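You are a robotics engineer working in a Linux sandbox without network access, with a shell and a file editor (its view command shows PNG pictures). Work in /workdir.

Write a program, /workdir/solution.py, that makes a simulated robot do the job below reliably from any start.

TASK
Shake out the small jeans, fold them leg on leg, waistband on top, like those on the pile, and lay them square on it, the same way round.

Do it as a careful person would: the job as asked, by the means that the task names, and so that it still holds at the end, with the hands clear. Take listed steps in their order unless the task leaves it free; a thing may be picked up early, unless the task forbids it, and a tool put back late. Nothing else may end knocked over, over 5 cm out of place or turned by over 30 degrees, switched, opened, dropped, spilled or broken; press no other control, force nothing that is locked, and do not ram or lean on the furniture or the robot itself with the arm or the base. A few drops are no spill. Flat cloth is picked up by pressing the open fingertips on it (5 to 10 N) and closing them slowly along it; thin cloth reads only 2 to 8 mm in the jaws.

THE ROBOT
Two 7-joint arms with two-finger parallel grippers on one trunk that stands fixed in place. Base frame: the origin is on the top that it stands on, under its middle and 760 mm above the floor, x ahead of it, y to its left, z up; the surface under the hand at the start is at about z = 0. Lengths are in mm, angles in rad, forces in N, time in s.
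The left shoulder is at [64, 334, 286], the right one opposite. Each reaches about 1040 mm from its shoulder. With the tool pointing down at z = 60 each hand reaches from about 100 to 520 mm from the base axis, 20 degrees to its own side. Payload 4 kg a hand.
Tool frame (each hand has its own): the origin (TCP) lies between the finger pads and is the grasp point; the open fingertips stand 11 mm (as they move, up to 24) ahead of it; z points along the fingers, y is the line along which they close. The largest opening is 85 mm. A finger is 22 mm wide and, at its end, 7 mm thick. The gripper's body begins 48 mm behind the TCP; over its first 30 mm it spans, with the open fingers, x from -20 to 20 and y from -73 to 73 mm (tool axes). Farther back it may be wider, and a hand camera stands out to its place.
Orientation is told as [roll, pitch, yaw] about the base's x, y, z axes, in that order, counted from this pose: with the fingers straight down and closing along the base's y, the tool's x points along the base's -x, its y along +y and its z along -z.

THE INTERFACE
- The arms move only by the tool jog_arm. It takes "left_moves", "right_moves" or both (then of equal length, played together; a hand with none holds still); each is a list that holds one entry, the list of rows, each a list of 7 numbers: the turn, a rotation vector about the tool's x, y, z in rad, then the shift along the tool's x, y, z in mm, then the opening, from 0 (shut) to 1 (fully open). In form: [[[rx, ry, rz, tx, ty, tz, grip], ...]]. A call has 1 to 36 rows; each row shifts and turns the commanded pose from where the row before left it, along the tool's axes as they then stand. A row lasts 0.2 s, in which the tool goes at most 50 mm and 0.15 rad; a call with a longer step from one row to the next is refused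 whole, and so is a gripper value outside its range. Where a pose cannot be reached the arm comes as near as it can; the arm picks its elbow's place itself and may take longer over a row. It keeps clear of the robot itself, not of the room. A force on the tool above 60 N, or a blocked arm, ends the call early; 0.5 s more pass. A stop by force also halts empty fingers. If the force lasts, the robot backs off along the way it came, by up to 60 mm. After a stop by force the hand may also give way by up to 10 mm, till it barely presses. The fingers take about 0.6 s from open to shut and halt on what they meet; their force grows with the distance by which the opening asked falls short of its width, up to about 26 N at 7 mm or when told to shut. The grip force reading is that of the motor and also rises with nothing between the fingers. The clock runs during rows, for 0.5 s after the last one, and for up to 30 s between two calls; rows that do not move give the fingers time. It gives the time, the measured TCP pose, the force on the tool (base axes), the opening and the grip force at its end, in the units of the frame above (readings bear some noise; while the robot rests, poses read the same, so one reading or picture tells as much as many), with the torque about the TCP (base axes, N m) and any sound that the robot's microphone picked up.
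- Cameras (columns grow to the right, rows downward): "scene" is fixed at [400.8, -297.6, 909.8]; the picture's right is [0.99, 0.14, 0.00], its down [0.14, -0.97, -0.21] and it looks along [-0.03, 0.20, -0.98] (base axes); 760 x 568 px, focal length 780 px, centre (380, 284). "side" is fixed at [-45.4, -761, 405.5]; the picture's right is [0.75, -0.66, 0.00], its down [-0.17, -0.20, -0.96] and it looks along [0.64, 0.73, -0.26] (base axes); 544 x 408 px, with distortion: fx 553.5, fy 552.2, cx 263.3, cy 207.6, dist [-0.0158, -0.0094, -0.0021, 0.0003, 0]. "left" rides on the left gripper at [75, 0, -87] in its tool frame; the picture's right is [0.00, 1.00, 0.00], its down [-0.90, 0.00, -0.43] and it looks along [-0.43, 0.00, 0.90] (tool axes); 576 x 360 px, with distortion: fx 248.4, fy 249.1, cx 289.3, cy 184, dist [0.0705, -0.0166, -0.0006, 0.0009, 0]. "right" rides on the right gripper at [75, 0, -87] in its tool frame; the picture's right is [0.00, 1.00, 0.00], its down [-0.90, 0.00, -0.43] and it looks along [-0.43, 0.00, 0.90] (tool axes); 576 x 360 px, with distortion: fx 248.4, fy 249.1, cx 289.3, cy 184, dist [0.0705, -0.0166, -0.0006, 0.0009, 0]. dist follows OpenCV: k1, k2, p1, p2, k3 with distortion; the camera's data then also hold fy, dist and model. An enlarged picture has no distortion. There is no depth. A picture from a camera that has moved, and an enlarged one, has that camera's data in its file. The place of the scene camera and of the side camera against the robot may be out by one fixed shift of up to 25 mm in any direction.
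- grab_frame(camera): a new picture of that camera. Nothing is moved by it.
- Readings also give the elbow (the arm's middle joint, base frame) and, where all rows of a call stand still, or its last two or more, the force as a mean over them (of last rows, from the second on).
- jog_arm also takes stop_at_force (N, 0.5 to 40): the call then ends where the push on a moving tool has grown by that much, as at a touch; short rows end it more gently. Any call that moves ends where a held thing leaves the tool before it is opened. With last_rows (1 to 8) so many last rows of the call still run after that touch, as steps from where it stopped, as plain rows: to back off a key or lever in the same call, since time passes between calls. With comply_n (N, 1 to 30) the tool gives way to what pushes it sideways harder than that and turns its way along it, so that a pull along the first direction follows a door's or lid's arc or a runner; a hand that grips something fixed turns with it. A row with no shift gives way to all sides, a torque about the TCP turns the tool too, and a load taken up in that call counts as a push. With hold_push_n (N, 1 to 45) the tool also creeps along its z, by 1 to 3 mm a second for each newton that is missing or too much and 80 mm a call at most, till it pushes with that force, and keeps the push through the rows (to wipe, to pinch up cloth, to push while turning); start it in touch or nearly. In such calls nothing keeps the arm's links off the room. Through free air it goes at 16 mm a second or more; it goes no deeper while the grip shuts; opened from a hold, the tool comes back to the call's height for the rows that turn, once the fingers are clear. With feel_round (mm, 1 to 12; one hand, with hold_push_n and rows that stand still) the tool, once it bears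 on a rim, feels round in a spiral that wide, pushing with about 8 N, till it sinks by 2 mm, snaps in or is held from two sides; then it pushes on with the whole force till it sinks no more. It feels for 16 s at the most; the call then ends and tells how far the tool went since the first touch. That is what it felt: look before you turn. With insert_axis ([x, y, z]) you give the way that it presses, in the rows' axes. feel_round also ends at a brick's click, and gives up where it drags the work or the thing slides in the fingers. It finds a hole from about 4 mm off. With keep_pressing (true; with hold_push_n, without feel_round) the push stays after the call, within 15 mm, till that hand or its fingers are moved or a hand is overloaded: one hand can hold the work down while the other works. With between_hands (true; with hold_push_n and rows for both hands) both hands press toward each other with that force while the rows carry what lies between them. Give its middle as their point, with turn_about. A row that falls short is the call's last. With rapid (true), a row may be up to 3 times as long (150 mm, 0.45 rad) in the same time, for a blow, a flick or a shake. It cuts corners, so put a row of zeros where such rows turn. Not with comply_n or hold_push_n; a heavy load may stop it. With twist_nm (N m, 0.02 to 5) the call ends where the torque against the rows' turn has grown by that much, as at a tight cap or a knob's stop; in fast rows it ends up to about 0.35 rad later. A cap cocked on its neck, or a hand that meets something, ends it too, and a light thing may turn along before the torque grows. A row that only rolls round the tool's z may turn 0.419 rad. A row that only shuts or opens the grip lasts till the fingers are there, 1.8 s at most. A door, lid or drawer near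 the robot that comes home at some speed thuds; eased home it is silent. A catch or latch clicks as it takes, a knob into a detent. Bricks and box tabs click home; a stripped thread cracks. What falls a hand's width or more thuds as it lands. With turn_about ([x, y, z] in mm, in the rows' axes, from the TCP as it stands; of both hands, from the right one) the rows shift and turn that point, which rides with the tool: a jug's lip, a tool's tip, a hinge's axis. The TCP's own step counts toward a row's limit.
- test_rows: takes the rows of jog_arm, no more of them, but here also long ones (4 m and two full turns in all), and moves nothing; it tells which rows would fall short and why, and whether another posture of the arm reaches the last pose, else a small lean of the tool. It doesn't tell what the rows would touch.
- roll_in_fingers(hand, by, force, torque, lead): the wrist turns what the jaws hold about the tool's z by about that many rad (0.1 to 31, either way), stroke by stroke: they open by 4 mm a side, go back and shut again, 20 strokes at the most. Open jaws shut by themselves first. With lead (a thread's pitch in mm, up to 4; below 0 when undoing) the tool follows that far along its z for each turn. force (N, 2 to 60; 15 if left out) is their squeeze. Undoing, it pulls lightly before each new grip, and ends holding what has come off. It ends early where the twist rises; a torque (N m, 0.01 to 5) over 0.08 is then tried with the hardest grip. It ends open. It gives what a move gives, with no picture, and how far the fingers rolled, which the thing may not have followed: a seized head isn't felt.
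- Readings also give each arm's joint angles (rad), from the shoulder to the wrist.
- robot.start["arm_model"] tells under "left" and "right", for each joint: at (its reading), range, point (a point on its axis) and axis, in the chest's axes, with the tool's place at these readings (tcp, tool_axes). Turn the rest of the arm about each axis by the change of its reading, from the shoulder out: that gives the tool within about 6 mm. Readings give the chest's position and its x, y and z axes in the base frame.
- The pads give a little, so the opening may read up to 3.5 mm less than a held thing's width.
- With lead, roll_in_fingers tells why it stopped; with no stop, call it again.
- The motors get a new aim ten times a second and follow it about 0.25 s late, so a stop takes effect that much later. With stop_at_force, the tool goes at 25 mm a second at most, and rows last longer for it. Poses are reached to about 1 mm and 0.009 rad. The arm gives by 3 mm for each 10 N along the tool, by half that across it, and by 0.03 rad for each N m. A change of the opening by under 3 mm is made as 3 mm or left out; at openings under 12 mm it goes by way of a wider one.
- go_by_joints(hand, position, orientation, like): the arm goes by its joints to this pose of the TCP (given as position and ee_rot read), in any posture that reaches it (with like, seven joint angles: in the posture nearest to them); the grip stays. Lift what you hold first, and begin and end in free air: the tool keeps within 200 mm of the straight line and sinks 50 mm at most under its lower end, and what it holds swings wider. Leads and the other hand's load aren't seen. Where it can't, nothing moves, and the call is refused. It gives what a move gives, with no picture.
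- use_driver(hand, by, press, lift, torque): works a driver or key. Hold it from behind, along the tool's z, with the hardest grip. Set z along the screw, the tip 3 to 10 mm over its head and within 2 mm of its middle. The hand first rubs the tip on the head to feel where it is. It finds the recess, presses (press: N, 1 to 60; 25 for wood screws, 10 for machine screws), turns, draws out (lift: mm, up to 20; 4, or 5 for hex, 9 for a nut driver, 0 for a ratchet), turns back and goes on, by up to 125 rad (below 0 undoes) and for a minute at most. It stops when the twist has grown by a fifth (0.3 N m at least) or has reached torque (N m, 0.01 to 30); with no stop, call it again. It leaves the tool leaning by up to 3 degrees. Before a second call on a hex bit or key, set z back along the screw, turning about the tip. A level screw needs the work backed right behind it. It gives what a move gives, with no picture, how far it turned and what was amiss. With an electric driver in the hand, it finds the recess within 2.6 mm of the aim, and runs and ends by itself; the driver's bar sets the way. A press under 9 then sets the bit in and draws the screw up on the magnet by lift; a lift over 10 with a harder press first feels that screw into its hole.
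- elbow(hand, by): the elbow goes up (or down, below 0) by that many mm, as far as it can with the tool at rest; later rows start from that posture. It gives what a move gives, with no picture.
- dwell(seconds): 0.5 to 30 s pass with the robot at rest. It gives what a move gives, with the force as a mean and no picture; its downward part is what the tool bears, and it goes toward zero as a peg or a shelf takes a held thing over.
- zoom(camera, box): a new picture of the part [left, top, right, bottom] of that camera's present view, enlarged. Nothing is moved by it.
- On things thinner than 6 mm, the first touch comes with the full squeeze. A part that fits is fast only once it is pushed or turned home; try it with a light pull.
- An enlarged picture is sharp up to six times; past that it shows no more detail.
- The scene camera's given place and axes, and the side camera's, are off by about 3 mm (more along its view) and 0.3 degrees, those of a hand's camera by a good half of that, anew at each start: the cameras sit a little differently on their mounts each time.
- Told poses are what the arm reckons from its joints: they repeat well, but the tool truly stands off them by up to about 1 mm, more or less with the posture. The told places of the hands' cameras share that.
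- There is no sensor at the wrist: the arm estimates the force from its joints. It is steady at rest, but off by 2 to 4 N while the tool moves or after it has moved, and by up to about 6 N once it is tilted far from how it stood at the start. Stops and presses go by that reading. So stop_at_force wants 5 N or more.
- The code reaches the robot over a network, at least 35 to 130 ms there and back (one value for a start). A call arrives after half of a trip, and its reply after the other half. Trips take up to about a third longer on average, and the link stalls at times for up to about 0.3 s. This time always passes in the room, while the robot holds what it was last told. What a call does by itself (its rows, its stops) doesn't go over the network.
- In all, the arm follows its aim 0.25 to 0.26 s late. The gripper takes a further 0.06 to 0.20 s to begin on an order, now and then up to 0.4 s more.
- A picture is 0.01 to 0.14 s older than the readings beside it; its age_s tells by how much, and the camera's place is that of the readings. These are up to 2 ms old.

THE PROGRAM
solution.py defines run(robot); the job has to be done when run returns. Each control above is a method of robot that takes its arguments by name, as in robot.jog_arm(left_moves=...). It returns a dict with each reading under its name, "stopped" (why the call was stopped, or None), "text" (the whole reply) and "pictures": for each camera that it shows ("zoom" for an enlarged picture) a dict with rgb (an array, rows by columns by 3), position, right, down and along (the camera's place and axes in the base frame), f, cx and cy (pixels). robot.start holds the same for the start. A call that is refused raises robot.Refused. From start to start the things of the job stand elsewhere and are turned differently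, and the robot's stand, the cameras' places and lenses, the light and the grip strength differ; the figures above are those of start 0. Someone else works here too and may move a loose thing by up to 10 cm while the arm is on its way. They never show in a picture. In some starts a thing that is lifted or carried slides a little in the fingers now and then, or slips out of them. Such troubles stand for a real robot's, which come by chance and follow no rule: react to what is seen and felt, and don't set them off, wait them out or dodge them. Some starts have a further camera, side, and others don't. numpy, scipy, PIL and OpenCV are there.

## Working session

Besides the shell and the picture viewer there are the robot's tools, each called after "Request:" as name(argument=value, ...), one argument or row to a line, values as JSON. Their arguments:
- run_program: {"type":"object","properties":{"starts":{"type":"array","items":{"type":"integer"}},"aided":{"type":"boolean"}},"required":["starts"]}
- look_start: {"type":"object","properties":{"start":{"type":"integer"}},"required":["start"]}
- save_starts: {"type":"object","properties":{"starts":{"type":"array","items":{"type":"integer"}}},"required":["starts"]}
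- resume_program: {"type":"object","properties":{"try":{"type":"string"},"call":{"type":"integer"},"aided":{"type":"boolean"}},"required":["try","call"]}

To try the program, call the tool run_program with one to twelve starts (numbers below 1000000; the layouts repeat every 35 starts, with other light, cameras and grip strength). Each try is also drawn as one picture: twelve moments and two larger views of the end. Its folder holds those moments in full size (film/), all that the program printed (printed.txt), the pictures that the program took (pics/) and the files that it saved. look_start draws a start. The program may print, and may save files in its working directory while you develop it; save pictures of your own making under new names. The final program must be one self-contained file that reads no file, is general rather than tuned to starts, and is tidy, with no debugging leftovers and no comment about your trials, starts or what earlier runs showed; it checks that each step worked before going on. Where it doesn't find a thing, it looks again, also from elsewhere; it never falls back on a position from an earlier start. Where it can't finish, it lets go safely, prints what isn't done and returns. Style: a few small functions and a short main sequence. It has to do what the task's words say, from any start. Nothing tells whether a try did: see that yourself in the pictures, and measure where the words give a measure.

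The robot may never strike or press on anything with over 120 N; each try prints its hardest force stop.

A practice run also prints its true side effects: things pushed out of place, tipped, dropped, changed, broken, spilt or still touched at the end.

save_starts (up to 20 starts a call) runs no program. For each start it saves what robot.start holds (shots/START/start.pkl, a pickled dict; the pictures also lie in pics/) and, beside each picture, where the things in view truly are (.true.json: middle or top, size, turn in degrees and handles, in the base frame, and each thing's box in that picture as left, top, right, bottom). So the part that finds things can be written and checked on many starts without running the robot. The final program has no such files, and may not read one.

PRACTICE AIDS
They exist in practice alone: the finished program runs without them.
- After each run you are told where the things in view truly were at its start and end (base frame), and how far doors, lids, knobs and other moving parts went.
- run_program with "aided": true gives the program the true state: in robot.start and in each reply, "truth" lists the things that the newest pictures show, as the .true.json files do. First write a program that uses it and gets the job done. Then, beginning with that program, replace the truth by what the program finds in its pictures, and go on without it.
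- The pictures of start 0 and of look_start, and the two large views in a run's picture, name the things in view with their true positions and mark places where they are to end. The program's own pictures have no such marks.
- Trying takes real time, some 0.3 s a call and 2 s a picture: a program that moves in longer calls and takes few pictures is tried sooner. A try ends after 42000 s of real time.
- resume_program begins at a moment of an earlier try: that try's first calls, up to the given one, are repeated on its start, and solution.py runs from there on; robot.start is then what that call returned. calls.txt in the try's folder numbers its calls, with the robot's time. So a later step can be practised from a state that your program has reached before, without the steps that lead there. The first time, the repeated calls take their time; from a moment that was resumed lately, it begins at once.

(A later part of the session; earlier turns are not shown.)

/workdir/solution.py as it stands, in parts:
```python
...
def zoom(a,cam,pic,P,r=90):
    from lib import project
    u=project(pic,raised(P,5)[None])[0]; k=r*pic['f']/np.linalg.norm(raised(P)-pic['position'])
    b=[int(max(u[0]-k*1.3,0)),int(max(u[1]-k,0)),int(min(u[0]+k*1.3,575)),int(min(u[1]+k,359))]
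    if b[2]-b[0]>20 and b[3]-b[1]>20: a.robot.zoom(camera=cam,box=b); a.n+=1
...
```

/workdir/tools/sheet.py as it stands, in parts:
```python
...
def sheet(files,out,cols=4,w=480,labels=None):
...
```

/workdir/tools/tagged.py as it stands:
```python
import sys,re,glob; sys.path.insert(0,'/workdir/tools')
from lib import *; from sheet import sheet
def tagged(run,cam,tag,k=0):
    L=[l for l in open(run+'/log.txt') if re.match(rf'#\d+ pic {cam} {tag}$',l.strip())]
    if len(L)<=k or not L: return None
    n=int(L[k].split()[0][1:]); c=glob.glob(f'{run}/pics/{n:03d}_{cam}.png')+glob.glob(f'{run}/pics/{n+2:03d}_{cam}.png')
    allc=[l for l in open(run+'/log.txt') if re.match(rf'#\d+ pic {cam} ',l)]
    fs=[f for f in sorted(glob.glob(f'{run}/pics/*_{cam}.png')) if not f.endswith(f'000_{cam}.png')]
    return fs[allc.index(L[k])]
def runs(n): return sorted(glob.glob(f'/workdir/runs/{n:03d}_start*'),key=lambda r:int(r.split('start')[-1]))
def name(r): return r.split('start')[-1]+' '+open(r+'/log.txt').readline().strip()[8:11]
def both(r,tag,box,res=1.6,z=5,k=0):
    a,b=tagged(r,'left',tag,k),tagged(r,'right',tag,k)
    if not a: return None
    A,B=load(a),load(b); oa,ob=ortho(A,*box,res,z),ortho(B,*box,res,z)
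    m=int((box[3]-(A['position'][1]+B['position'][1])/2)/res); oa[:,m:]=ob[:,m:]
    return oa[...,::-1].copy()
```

View /workdir/viz/a.png

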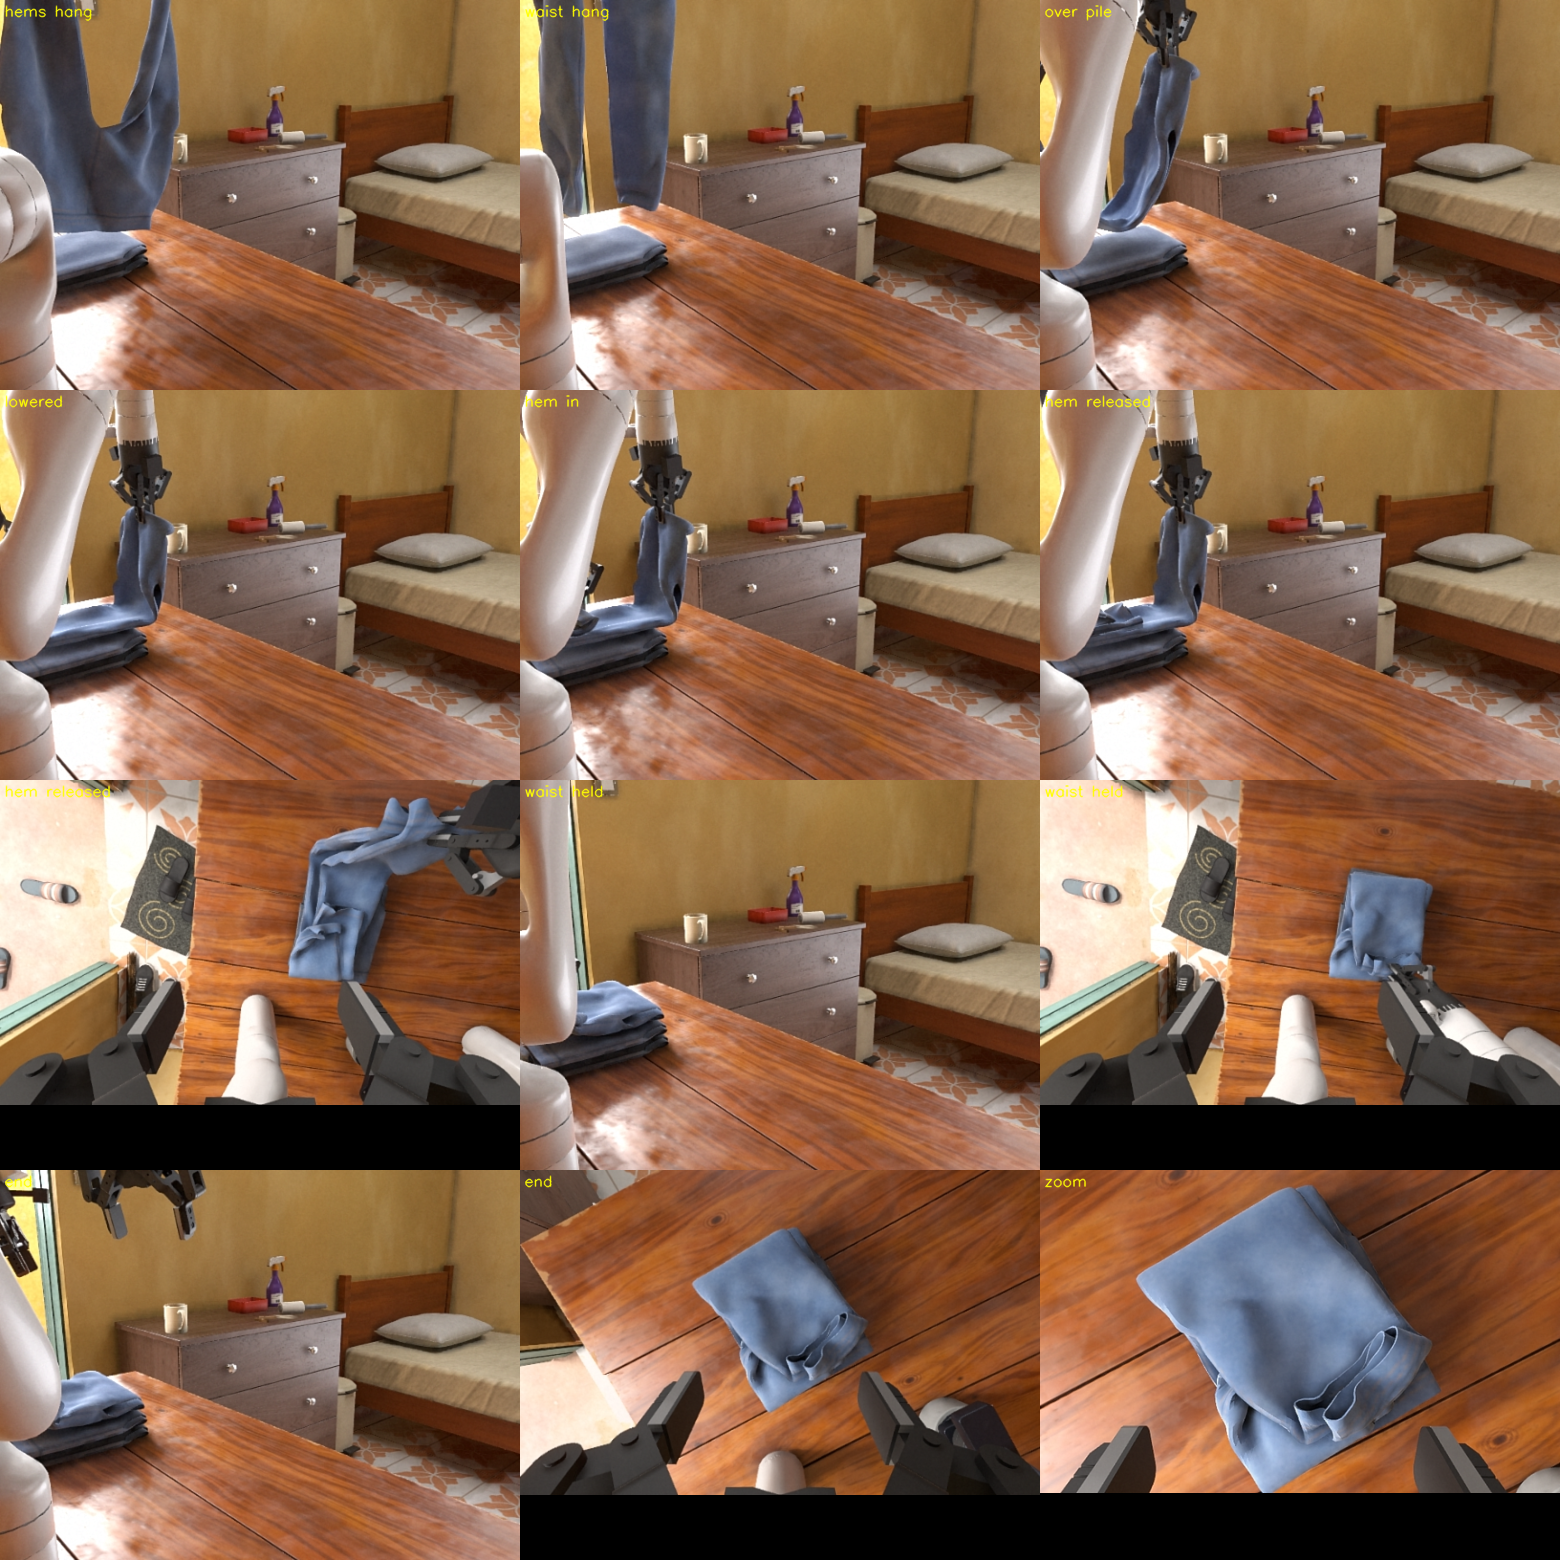

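```bash
cd /workdir; cat > /tmp/v2.py <<'E'
import sys; sys.path.insert(0,'/workdir/tools')
from tagged import *
r='/workdir/runs/009_start7'; q='/workdir/runs/009_start13'; w='/workdir/runs/009_start21'
fs=[tagged(r,'left','waist held'),sorted(glob.glob(r+'/pics/*zoom.png'))[-1],tagged(q,'left','failed'),tagged(w,'right','failed'),tagged(w,'scene','failed'),tagged(q,'scene','failed')]
sheet(fs,'viz/a.png',3,520,['7 held','7 end','13','21','21','13'])
E
python3 /tmp/v2.py; for s in 13 21 2 8 20 3; do echo == $s; grep -B7 -A0 -E "^(Traceback|.*File|.*\^\^)" runs/009_start$s/log.txt | grep "^#" | grep -v " pic " | tail -4 | cut -c1-330; done; grep -h elbow runs/009_*/log.txt | cut -c1-40 | tr '\n' ';'
```

```text
== 13
#90 [187.6/5733] put s0 l:[370,576,480] w85.3 F[1,-2,-2] L[7,6] q[-0.0,0.1,0.8,1.2,-0.1,1.7,0.1] r:[238,387,108] w8.0 F[0,0,0] L[27,44] q[1.8,0.9,0.6,1.6,-0.2,-0.2,0.1] 
#91 [188.8/5757] press s0 l:[370,576,480] w85.3 F[1,-1,-2] L[7,6] q[-0.0,0.1,0.8,1.2,-0.1,1.7,0.1] r:[240,390,105] w7.6 F[1,1,0] L[27,44] q[1.8,1.0,0.6,1.6,-0.2,-0.2,0.1] 
#92 [190.2/5781] iron s0 l:[370,576,480] w85.3 F[1,-2,-2] L[7,6] q[-0.0,0.1,0.8,1.2,-0.1,1.7,0.1] r:[231,390,105] w35.1 F[0,1,0] L[27,44] q[1.8,1.0,0.6,1.6,-0.3,-0.2,0.2]  !!right hand out of reach,approached as far as the arm can:row 2 (row 2: the arm would meet the robot's body; short by 8.0 mm and 0.0 rad)
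== 21
#75 [155.7/5077] lower s1 l:[147,334,244] w6.4 F[-1,-1,-2] L[-15,-1] q[0.2,-0.3,0.2,2.3,0.0,1.3,-1.6] r:[438,312,319] w7.6 F[3,-4,-4] L[15,26] q[0.8,0.8,-0.6,0.9,0.6,1.1,0.3]  !!left hand out of reach,approached as far as the arm can:row 4 (row 4: the arm would meet the robot's body; short by 8.0 mm and 0.0 rad)
== 2
#40 [110.5/4101] open s1 l:[488,-368,40] w45.1 F[0,-1,1] L[2,-25] q[1.0,1.3,0.1,0.6,-0.4,0.9,-0.8] r:[328,-360,34] w44.8 F[1,1,0] L[1,17] q[-3.0,-0.8,-2.2,2.4,-1.2,0.9,1.7] 
#41 [112.5/4136] off s0 l:[489,-388,138] w45.5 F[1,2,0] L[5,-30] q[1.0,1.1,0.1,0.6,-0.4,0.9,-0.8] r:[328,-380,135] w44.8 F[0,0,-2] L[2,17] q[-2.8,-0.5,-1.9,2.2,-0.8,1.1,1.4] 
#42 [113.8/4144] elbow right 48 s0 l:[489,-388,138] w45.5 F[-1,0,0] L[5,-30] q[1.0,1.1,0.1,0.6,-0.4,0.9,-0.8] r:[328,-379,135] w44.8 F[0,-1,-1] L[2,17] q[-3.0,-0.4,-2.2,2.2,-0.7,1.0,1.3]  !!right hand out of reach,approached as far as the arm can:row 1
#43 [117.3/4152] look s0 l:[381,45,320] w80.3 F[-1,2,1] L[18,-16] q[1.0,0.0,0.3,1.9,-0.0,0.8,-0.5] r:[334,-291,312] w80.7 F[1,0,0] L[16,9] q[-2.6,0.3,-2.6,2.1,0.0,1.0,0.1] stopped in row 7 (right hand): the arm was blocked (upper arm on something outside); the c
== 8
#40 [103.1/4123] lay s1 l:[527,-370,42] w8.1 F[-1,1,5] L[16,-21] q[1.0,1.3,-0.0,0.6,0.1,0.8,-1.0] r:[276,-361,35] w5.2 F[3,3,9] L[-10,6] q[-2.9,-0.6,-2.4,2.4,-0.8,0.6,1.2] 
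#41 [105.4/4177] open s1 l:[526,-368,40] w44.8 F[3,-2,3] L[16,-21] q[1.0,1.3,-0.0,0.6,0.1,0.8,-1.0] r:[276,-361,35] w44.8 F[2,0,0] L[-10,6] q[-2.9,-0.6,-2.4,2.4,-0.8,0.6,1.2] 
#42 [106.8/4200] off s0 l:[527,-388,140] w44.8 F[2,1,5] L[19,-26] q[1.0,1.1,-0.0,0.6,0.1,0.8,-1.0] r:[275,-381,133] w44.8 F[1,0,1] L[-10,6] q[-2.7,-0.4,-2.1,2.3,-0.4,0.9,0.9] 
#43 [109.6/4216] look s0 l:[356,171,372] w85.1 F[2,0,4] L[24,-11] q[0.6,-0.3,0.1,2.0,0.1,1.0,-0.3] r:[331,-258,366] w85.1 F[1,0,0] L[19,6] q[-2.3,0.4,-2.7,2.0,0.2,1.2,-0.2] stopped in row 8 (right hand): the arm was blocked (upper arm on something outside); the c
== 20
#65 [137.7/4619] over s0 l:[518,138,133] w50.2 F[1,1,-1] L[0,0] q[0.4,0.6,0.1,1.6,-0.0,0.9,-0.3] r:[497,-475,131] w50.2 F[0,-2,0] L[0,0] q[-0.3,0.6,-0.0,1.7,0.0,0.9,0.2] 
#66 [138.9/4634] down s0 l:[517,136,31] w50.5 F[0,2,2] L[0,0] q[0.4,0.8,0.1,1.7,-0.1,0.7,-0.3] r:[496,-474,31] w50.5 F[0,-3,2] L[0,0] q[-0.3,0.7,-0.0,1.8,0.0,0.6,0.2] 
#67 [140.3/4692] press s0 l:[518,135,29] w50.8 F[0,2,7] L[0,0] q[0.4,0.8,0.0,1.7,-0.1,0.7,-0.2] r:[497,-474,28] w50.5 F[0,-1,5] L[0,0] q[-0.3,0.7,-0.0,1.8,0.0,0.6,0.2] 
#68 [141.9/4772] close s0 l:[518,131,32] w28.7 F[0,2,3] L[0,-1] q[0.4,0.8,0.0,1.7,-0.1,0.7,-0.2] r:[497,-472,30] w37.6 F[0,0,1] L[1,1] q[-0.4,0.7,-0.0,1.8,0.0,0.6,0.2] stopped in row 3 (right hand): the held thing left the tool; the commanded pose is now the
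== 3
#77 [172.3/5607] lower s42 l:[254,434,88] w7.2 F[-3,-1,5] L[-12,0] q[-0.4,0.4,-0.0,2.4,0.1,0.6,-1.3] r:[426,413,372] w5.1 F[0,0,2] L[15,44] q[0.8,0.8,-0.7,0.8,0.5,0.8,0.2] stopped in row 4 (left hand): the force on the tool passed its limit at 82 N (the readings
#19 [63.1/2629] elbow right 41 s8 l:[505;#26 [79.0/3226] elbow right 316 s1 l:[50;#32 [88.3/3259] elbow right 114 s0 l:[42;#44 [121.0/4328] elbow right 107 s2 l:[5;#48 [128.3/4350] elbow right 68 s0 l:[35;#105 [211.5/6185] elbow left 40 s0 l:[34;#25 [68.7/2748] elbow right 116 s0 l:[49;#31 [78.7/2781] elbow right 139 s0 l:[55;#43 [119.3/4456] elbow right 42 s0 l:[50;#30 [82.1/3242] elbow right 99 s0 l:[448;#42 [116.3/4308] elbow right 39 s1 l:[49;#25 [71.0/2812] elbow right 189 s0 l:[50;#42 [113.8/4144] elbow right 48 s0 l:[48;#30 [79.9/3136] elbow right 101 s0 l:[44;#42 [107.0/4122] elbow right 63 s1 l:[50;#49 [114.5/4144] elbow right 59 s0 l:[34;#30 [79.2/3032] elbow right 84 s0 l:[421;#42 [106.6/3829] elbow right 55 s1 l:[49;#30 [72.8/2676] elbow right 97 s2 l:[473;#42 [106.2/3957] elbow right 65 s1 l:[47;#25 [70.7/2846] elbow right 119 s0 l:[49;#31 [80.2/2884] elbow right 144 s0 l:[50;#43 [115.3/4356] elbow right 36 s0 l:[48;#30 [72.1/2846] elbow right 105 s0 l:[40;#42 [106.3/4099] elbow right 69 s0 l:[48;#48 [112.1/4115] elbow right 28 s0 l:[34;#30 [77.0/2812] elbow right 38 s7 l:[541;#25 [67.8/2860] elbow right 190 s0 l:[50;#31 [76.9/3011] elbow right 94 s0 l:[499;
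```

View /workdir/viz/a.png

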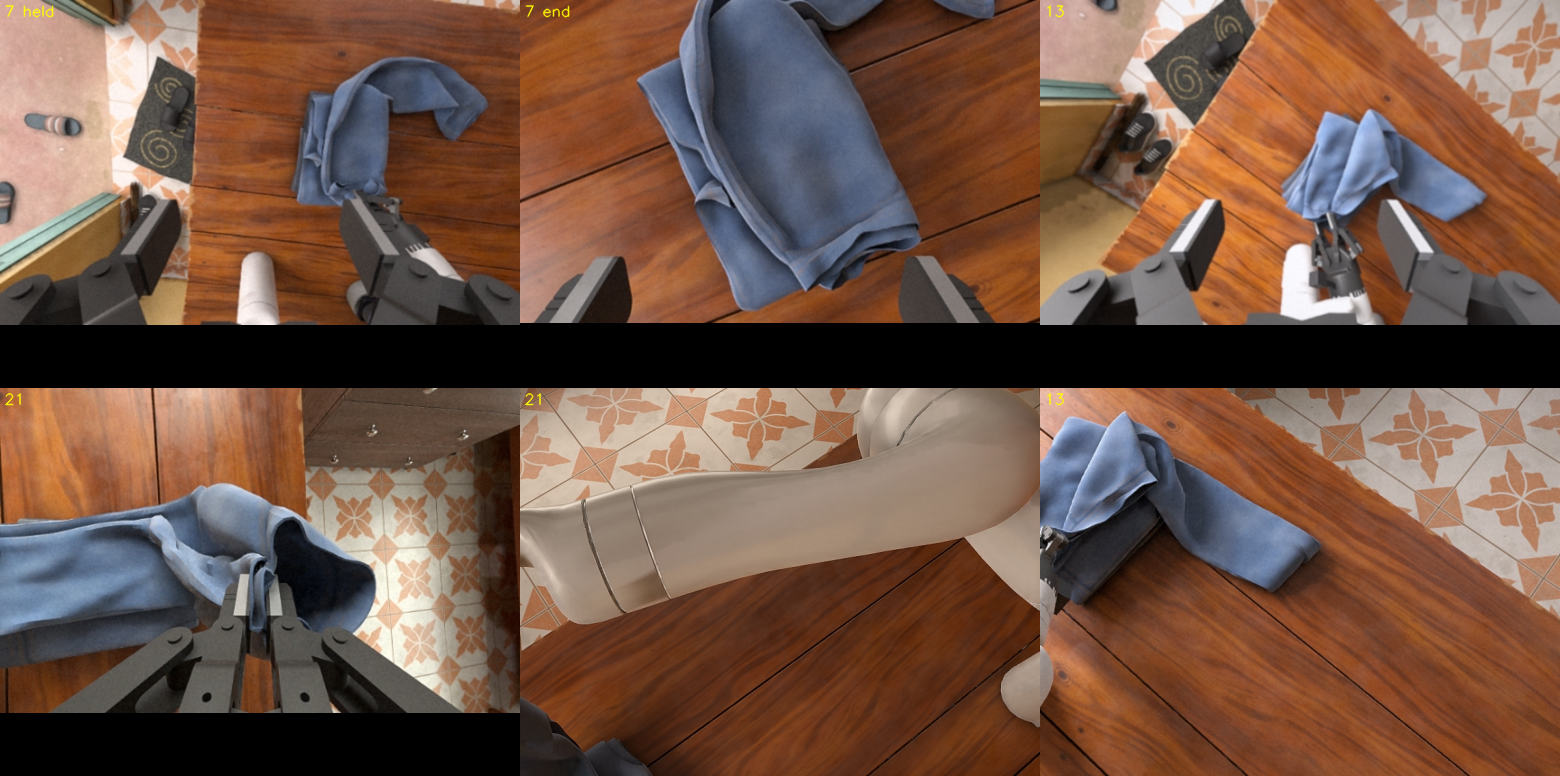

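```bash
cd /workdir; cat > /tmp/v2.py <<'E'
import sys; sys.path.insert(0,'/workdir/tools')
from tagged import *
fs=[];ls=[]
for r in runs(9):
    f=tagged(r,'side','hems hang')
    if f: fs.append(cv2.imread(f)[:330,:400]); ls.append(name(r))
    L=open(r+'/log.txt').read().split('\n'); i=[k for k,l in enumerate(L) if ' wait ' in l][1]
    print(name(r),[l[:170] for l in L[i+1:i+3] if 'T {' in l], re.findall(r'[lr]:\[\S+',L[i]))
sheet(fs,'viz/a.png',4,380,ls)
E
python3 /tmp/v2.py; ls runs/009_start3/film; grep "^#" runs/009_start2/log.txt | grep -v " pic " | sed -E 's/ l:.* r:/ r:/' | cut -c1-130
```

```text
0 9 ["    T {'centre': [373,64,450],'top_z': 747,'own_corners': [[232,72,711],[529,14,727],[450,79,79],[223,63,145]],'lies_open': 0.11,'neck': [327,61,108]}"] ['l:[505,60,735]', 'r:[235,59,734]']
2 3 ["    T {'centre': [409,367,410],'top_z': 744,'own_corners': [[230,383,721],[522,303,708],[557,378,67],[321,379,61]],'lies_open': 0.11,'neck': [434,348,54]}"] ['l:[506,359,736]', 'r:[233,360,735]']
3 0 ["    T {'centre': [439,296,460],'top_z': 750,'own_corners': [[219,327,721],[510,340,627],[633,318,179],[456,266,117]],'lies_open': 0.16,'neck': [539,284,152]}"] ['l:[495,308,735]', 'r:[225,308,736]']
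5 5 ["    T {'centre': [437,256,453],'top_z': 746,'own_corners': [[232,278,719],[554,241,683],[612,224,156],[426,286,100]],'lies_open': 0.15,'neck': [524,263,129]}"] ['l:[504,259,736]', 'r:[234,259,737]']
7 6 ["    T {'centre': [415,75,423],'top_z': 749,'own_corners': [[235,70,713],[556,78,740],[571,163,105],[353,123,71]],'lies_open': 0.14,'neck': [458,105,74]}"] ['l:[505,59,735]', 'r:[235,58,736]']
8 2 ["    T {'centre': [408,350,492],'top_z': 751,'own_corners': [[231,381,722],[554,352,702],[536,368,162],[319,350,163]],'lies_open': 0.1,'neck': [429,311,156]}"] ['l:[506,359,735]', 'r:[235,359,736]']
10 8 ["    T {'centre': [414,290,460],'top_z': 757,'own_corners': [[220,326,722],[548,316,685],[562,231,164],[396,256,123]],'lies_open': 0.16,'neck': [474,250,150]}"] ['l:[495,308,734]', 'r:[225,309,736]']
13 7 ["    T {'centre': [374,316,453],'top_z': 748,'own_corners': [[234,330,714],[518,286,721],[450,314,80],[227,310,152]],'lies_open': 0.1,'neck': [329,298,114]}"] ['l:[504,310,736]', 'r:[235,309,736]']
20 1 ["    T {'centre': [378,260,463],'top_z': 746,'own_corners': [[233,278,718],[516,199,704],[473,267,100],[246,219,155]],'lies_open': 0.12,'neck': [350,235,121]}"] ['l:[505,260,734]', 'r:[235,259,736]']
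21 4 ["    T {'centre': [362,204,456],'top_z': 750,'own_corners': [[218,225,718],[549,212,724],[448,201,90],[215,221,149]],'lies_open': 0.1,'neck': [320,189,115]}"] ['l:[495,208,735]', 'r:[225,208,736]']
23 10 ["    T {'centre': [369,38,446],'top_z': 747,'own_corners': [[156,74,721],[470,56,677],[463,77,142],[370,25,95]],'lies_open': 0.14,'neck': [461,-24,126]}"] ['l:[445,59,736]', 'r:[175,59,736]']
25 11 ["    T {'centre': [413,116,444],'top_z': 745,'own_corners': [[233,121,715],[530,66,724],[548,77,127],[378,167,96]],'lies_open': 0.16,'neck': [472,144,118]}"] ['l:[504,109,734]', 'r:[234,109,735]']
00_0s.png
01_16s.png
02_33s.png
03_51s.png
04_65s.png
05_77s.png
06_99s.png
07_119s.png
08_140s.png
09_153s.png
10_169s.png
11_173s.png
#1 [8.5/34] swing s0 r:[440,-131,328] w85.1 F[0,0,0] L[0,0] q[0.0,0.4,-0.7,1.4,0.2,1.4,2.5] 
#2 [16.0/60] swing s0 r:[507,-34,400] w85.1 F[1,0,0] L[21,14] q[0.8,0.2,0.3,1.4,-0.1,1.1,0.1] 
#5 [18.4/75] over s0 r:[611,-114,131] w59.9 F[1,0,0] L[0,0] q[0.6,0.8,0.4,1.2,-0.3,1.2,-0.1] 
#6 [20.3/147] down s0 r:[612,-116,28] w59.9 F[0,1,1] L[0,0] q[0.6,1.0,0.4,1.3,-0.4,0.9,-0.1] 
#7 [21.7/267] press s0 r:[613,-115,24] w60.3 F[0,1,6] L[0,0] q[0.5,1.0,0.4,1.3,-0.4,0.9,-0.1] 
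#8 [29.6/997] close s0 r:[614,-113,28] w7.0 F[1,3,7] L[1,0] q[0.6,1.0,0.4,1.3,-0.4,0.9,-0.1] 
#9 [33.1/1307] lift s1 r:[406,64,1055] w6.7 F[0,-1,-2] L[73,82] q[0.7,0.1,-0.1,0.6,0.1,0.5,-0.0] 
#10 [34.3/1398] wait s1 r:[407,63,1055] w6.7 F[0,-1,-2] L[73,83] q[0.7,0.1,-0.1,0.6,0.0,0.5,-0.0] 
#11 [38.4/1623] tail s6 r:[401,-299,789] w6.3 F[2,0,-4] L[55,-14] q[0.0,-0.1,-0.4,0.7,0.5,1.7,-0.2] 
#13 [41.0/1744] over s1 r:[402,-299,789] w6.3 F[2,0,-4] L[55,-14] q[0.0,-0.1,-0.4,0.7,0.5,1.7,-0.2] 
#14 [42.1/1790] down s0 r:[402,-299,789] w6.3 F[2,0,-4] L[55,-13] q[0.0,-0.1,-0.4,0.7,0.5,1.7,-0.2] 
#15 [43.5/1840] press s0 r:[402,-299,789] w6.3 F[2,0,-4] L[55,-14] q[0.0,-0.1,-0.4,0.7,0.5,1.7,-0.2] 
#16 [47.8/1989] close s0 r:[402,-299,789] w6.3 F[2,0,-4] L[55,-13] q[0.0,-0.1,-0.4,0.7,0.5,1.7,-0.2] 
#17 [48.8/2021] test s0 r:[402,-299,789] w6.3 F[2,0,-4] L[55,-14] q[0.0,-0.1,-0.4,0.7,0.5,1.7,-0.2] 
#18 [53.7/2175] lift2 s1 r:[236,158,752] w4.4 F[2,-1,-2] L[32,45] q[0.9,0.3,-1.2,0.6,1.0,1.6,-1.5] 
#19 [56.5/2281] start s1 r:[234,359,735] w4.4 F[0,-2,-1] L[25,65] q[1.0,0.5,-1.1,0.6,1.2,1.1,-1.7] 
#20 [58.8/2398] wait s1 r:[233,360,735] w4.4 F[0,-2,-1] L[25,65] q[1.0,0.5,-1.1,0.6,1.2,1.1,-1.7] 
#22 [64.3/2673] lay s0 r:[237,-304,38] w4.8 F[2,2,7] L[-18,4] q[-0.8,1.2,-1.4,2.4,1.1,1.2,-1.4] 
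#23 [66.3/2741] open s0 r:[237,-304,39] w44.4 F[1,1,1] L[-18,4] q[-0.8,1.2,-1.4,2.4,1.1,1.2,-1.4] 
#24 [67.6/2773] off s0 r:[238,-325,137] w44.4 F[0,0,0] L[-18,4] q[-1.0,1.0,-1.7,2.3,0.8,1.4,-1.2] 
#25 [71.0/2812] elbow right 189 s0 r:[238,-325,136] w44.4 F[0,0,2] L[-18,4] q[-0.5,0.3,-0.5,2.3,0.1,0.9,-0.1] 
#26 [74.4/2823] look s0 r:[341,-202,400] w85.1 F[1,0,-2] L[23,11] q[-0.4,-0.4,-0.5,1.9,-0.4,1.2,0.5] 
#30 [78.6/2837] over s3 r:[345,297,129] w50.0 F[1,0,-1] L[9,0] q[-1.7,-1.2,-2.0,0.7,-0.9,1.5,-0.9] 
#31 [79.7/2855] down s0 r:[346,296,29] w50.0 F[2,0,0] L[9,0] q[-1.6,-1.3,-2.0,0.8,-0.9,1.3,-0.8] 
#32 [81.2/2930] press s0 r:[347,296,24] w50.7 F[0,0,6] L[9,0] q[-1.7,-1.3,-2.0,0.8,-1.0,1.3,-0.8] 
#33 [90.1/3394] close s0 r:[349,295,27] w5.9 F[0,-3,8] L[9,0] q[-1.7,-1.3,-2.0,0.8,-1.0,1.3,-0.8] 
#34 [93.2/3492] lift2 s1 r:[325,175,754] w4.8 F[6,-1,-2] L[31,51] q[-1.4,-0.3,-1.7,0.6,-0.8,1.4,-0.8] 
#35 [99.7/3725] shake s1 r:[324,176,755] w4.8 F[7,-2,-2] L[31,51] q[-1.4,-0.3,-1.7,0.6,-0.8,1.4,-0.8] 
#36 [101.3/3776] start s1 r:[325,379,745] w4.8 F[7,-1,-1] L[35,68] q[-1.5,-0.6,-1.8,0.6,-1.0,0.9,-0.9] 
#37 [102.9/3816] wait s1 r:[325,380,744] w4.8 F[7,-1,-1] L[36,68] q[-1.5,-0.6,-1.8,0.6,-1.0,0.9,-0.9] 
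#39 [109.3/4072] lay s1 r:[330,-361,35] w4.8 F[2,1,1] L[1,17] q[-3.0,-0.8,-2.2,2.4,-1.2,0.9,1.7] 
#40 [110.5/4101] open s1 r:[328,-360,34] w44.8 F[1,1,0] L[1,17] q[-3.0,-0.8,-2.2,2.4,-1.2,0.9,1.7] 
#41 [112.5/4136] off s0 r:[328,-380,135] w44.8 F[0,0,-2] L[2,17] q[-2.8,-0.5,-1.9,2.2,-0.8,1.1,1.4] 
#42 [113.8/4144] elbow right 48 s0 r:[328,-379,135] w44.8 F[0,-1,-1] L[2,17] q[-3.0,-0.4,-2.2,2.2,-0.7,1.0,1.3]  !!right hand out 
#43 [117.3/4152] look s0 r:[334,-291,312] w80.7 F[1,0,0] L[16,9] q[-2.6,0.3,-2.6,2.1,0.0,1.0,0.1] stopped in row 7 (right hand): t
```

View /workdir/viz/a.png

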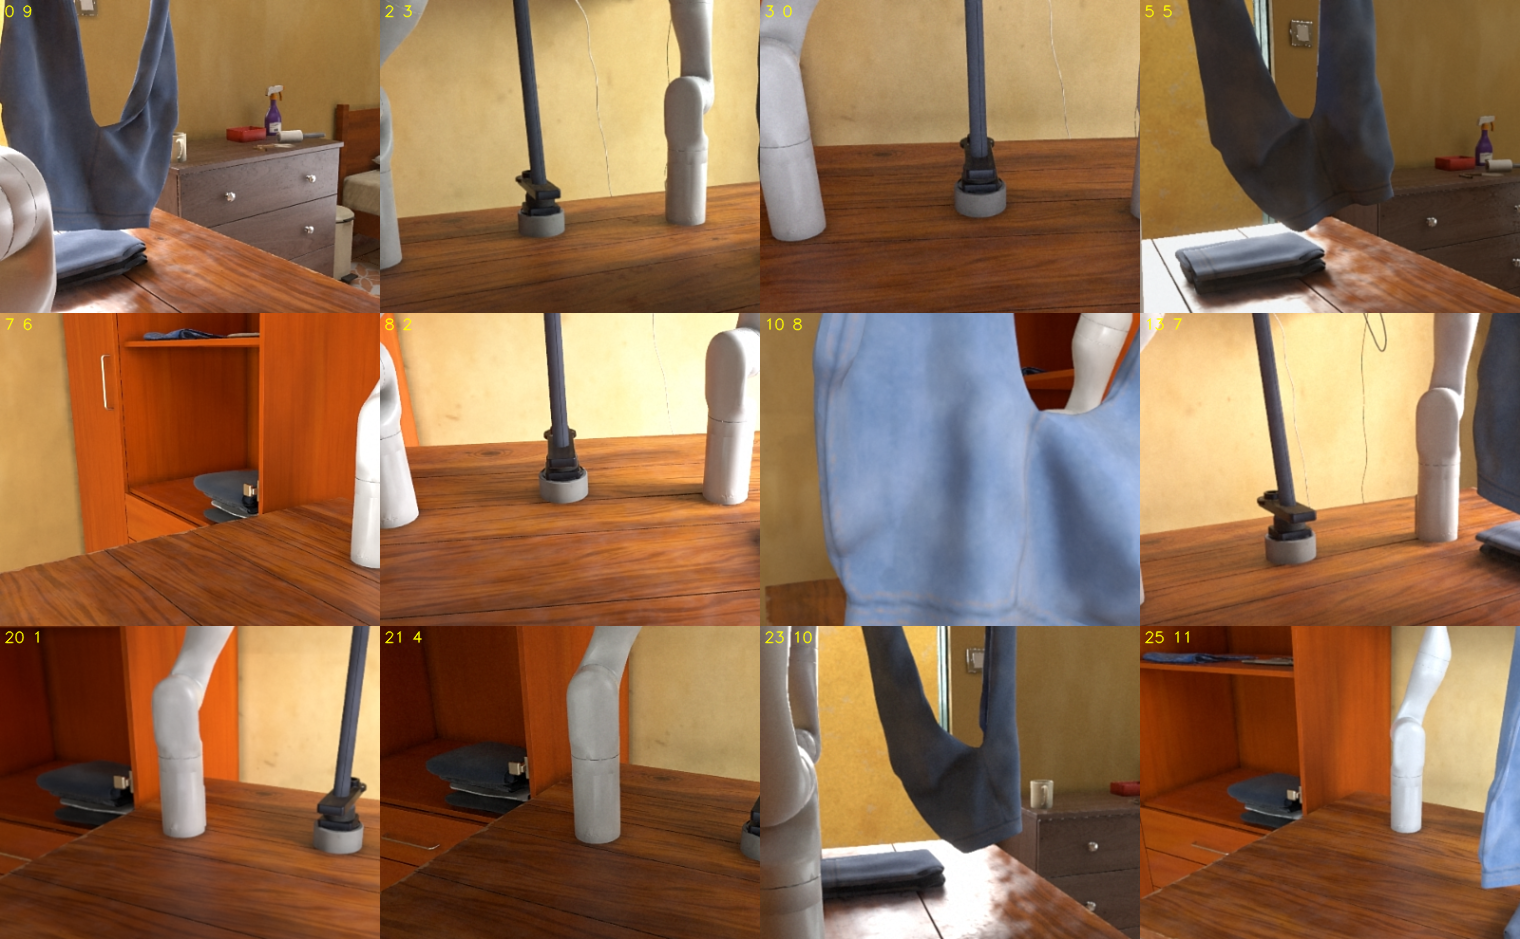

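```bash
cd /workdir; ls; ls tools; wc -l tools/*.py solution.py; ls runs | tail -40
```

```text
pics
runs
shots
solution.py
start0
tools
var
viz
__pycache__
core.py
dev.py
dry1.py
ex.py
kin.py
lib.py
mo.py
mock.py
ov.py
runmock.py
sheet.py
steps.py
steps8.py
tagged.py
  356 tools/core.py
   31 tools/dev.py
   29 tools/dry1.py
   66 tools/ex.py
   30 tools/kin.py
   29 tools/lib.py
  130 tools/mo.py
   34 tools/mock.py
    9 tools/ov.py
    8 tools/runmock.py
   16 tools/sheet.py
  103 tools/steps.py
   77 tools/steps8.py
   17 tools/tagged.py
   67 solution.py
 1002 total
006_start16
006_start19
006_start22
006_start24
007_start10
007_start13
007_start15
007_start16
007_start19
007_start24
007_start27
007_start28
007_start3
007_start31
007_start33
007_start34
008_start10
008_start13
008_start15
008_start16
008_start19
008_start24
008_start27
008_start28
008_start3
008_start31
008_start33
008_start34
009_start0
009_start10
009_start13
009_start2
009_start20
009_start21
009_start23
009_start25
009_start3
009_start5
009_start7
009_start8
```

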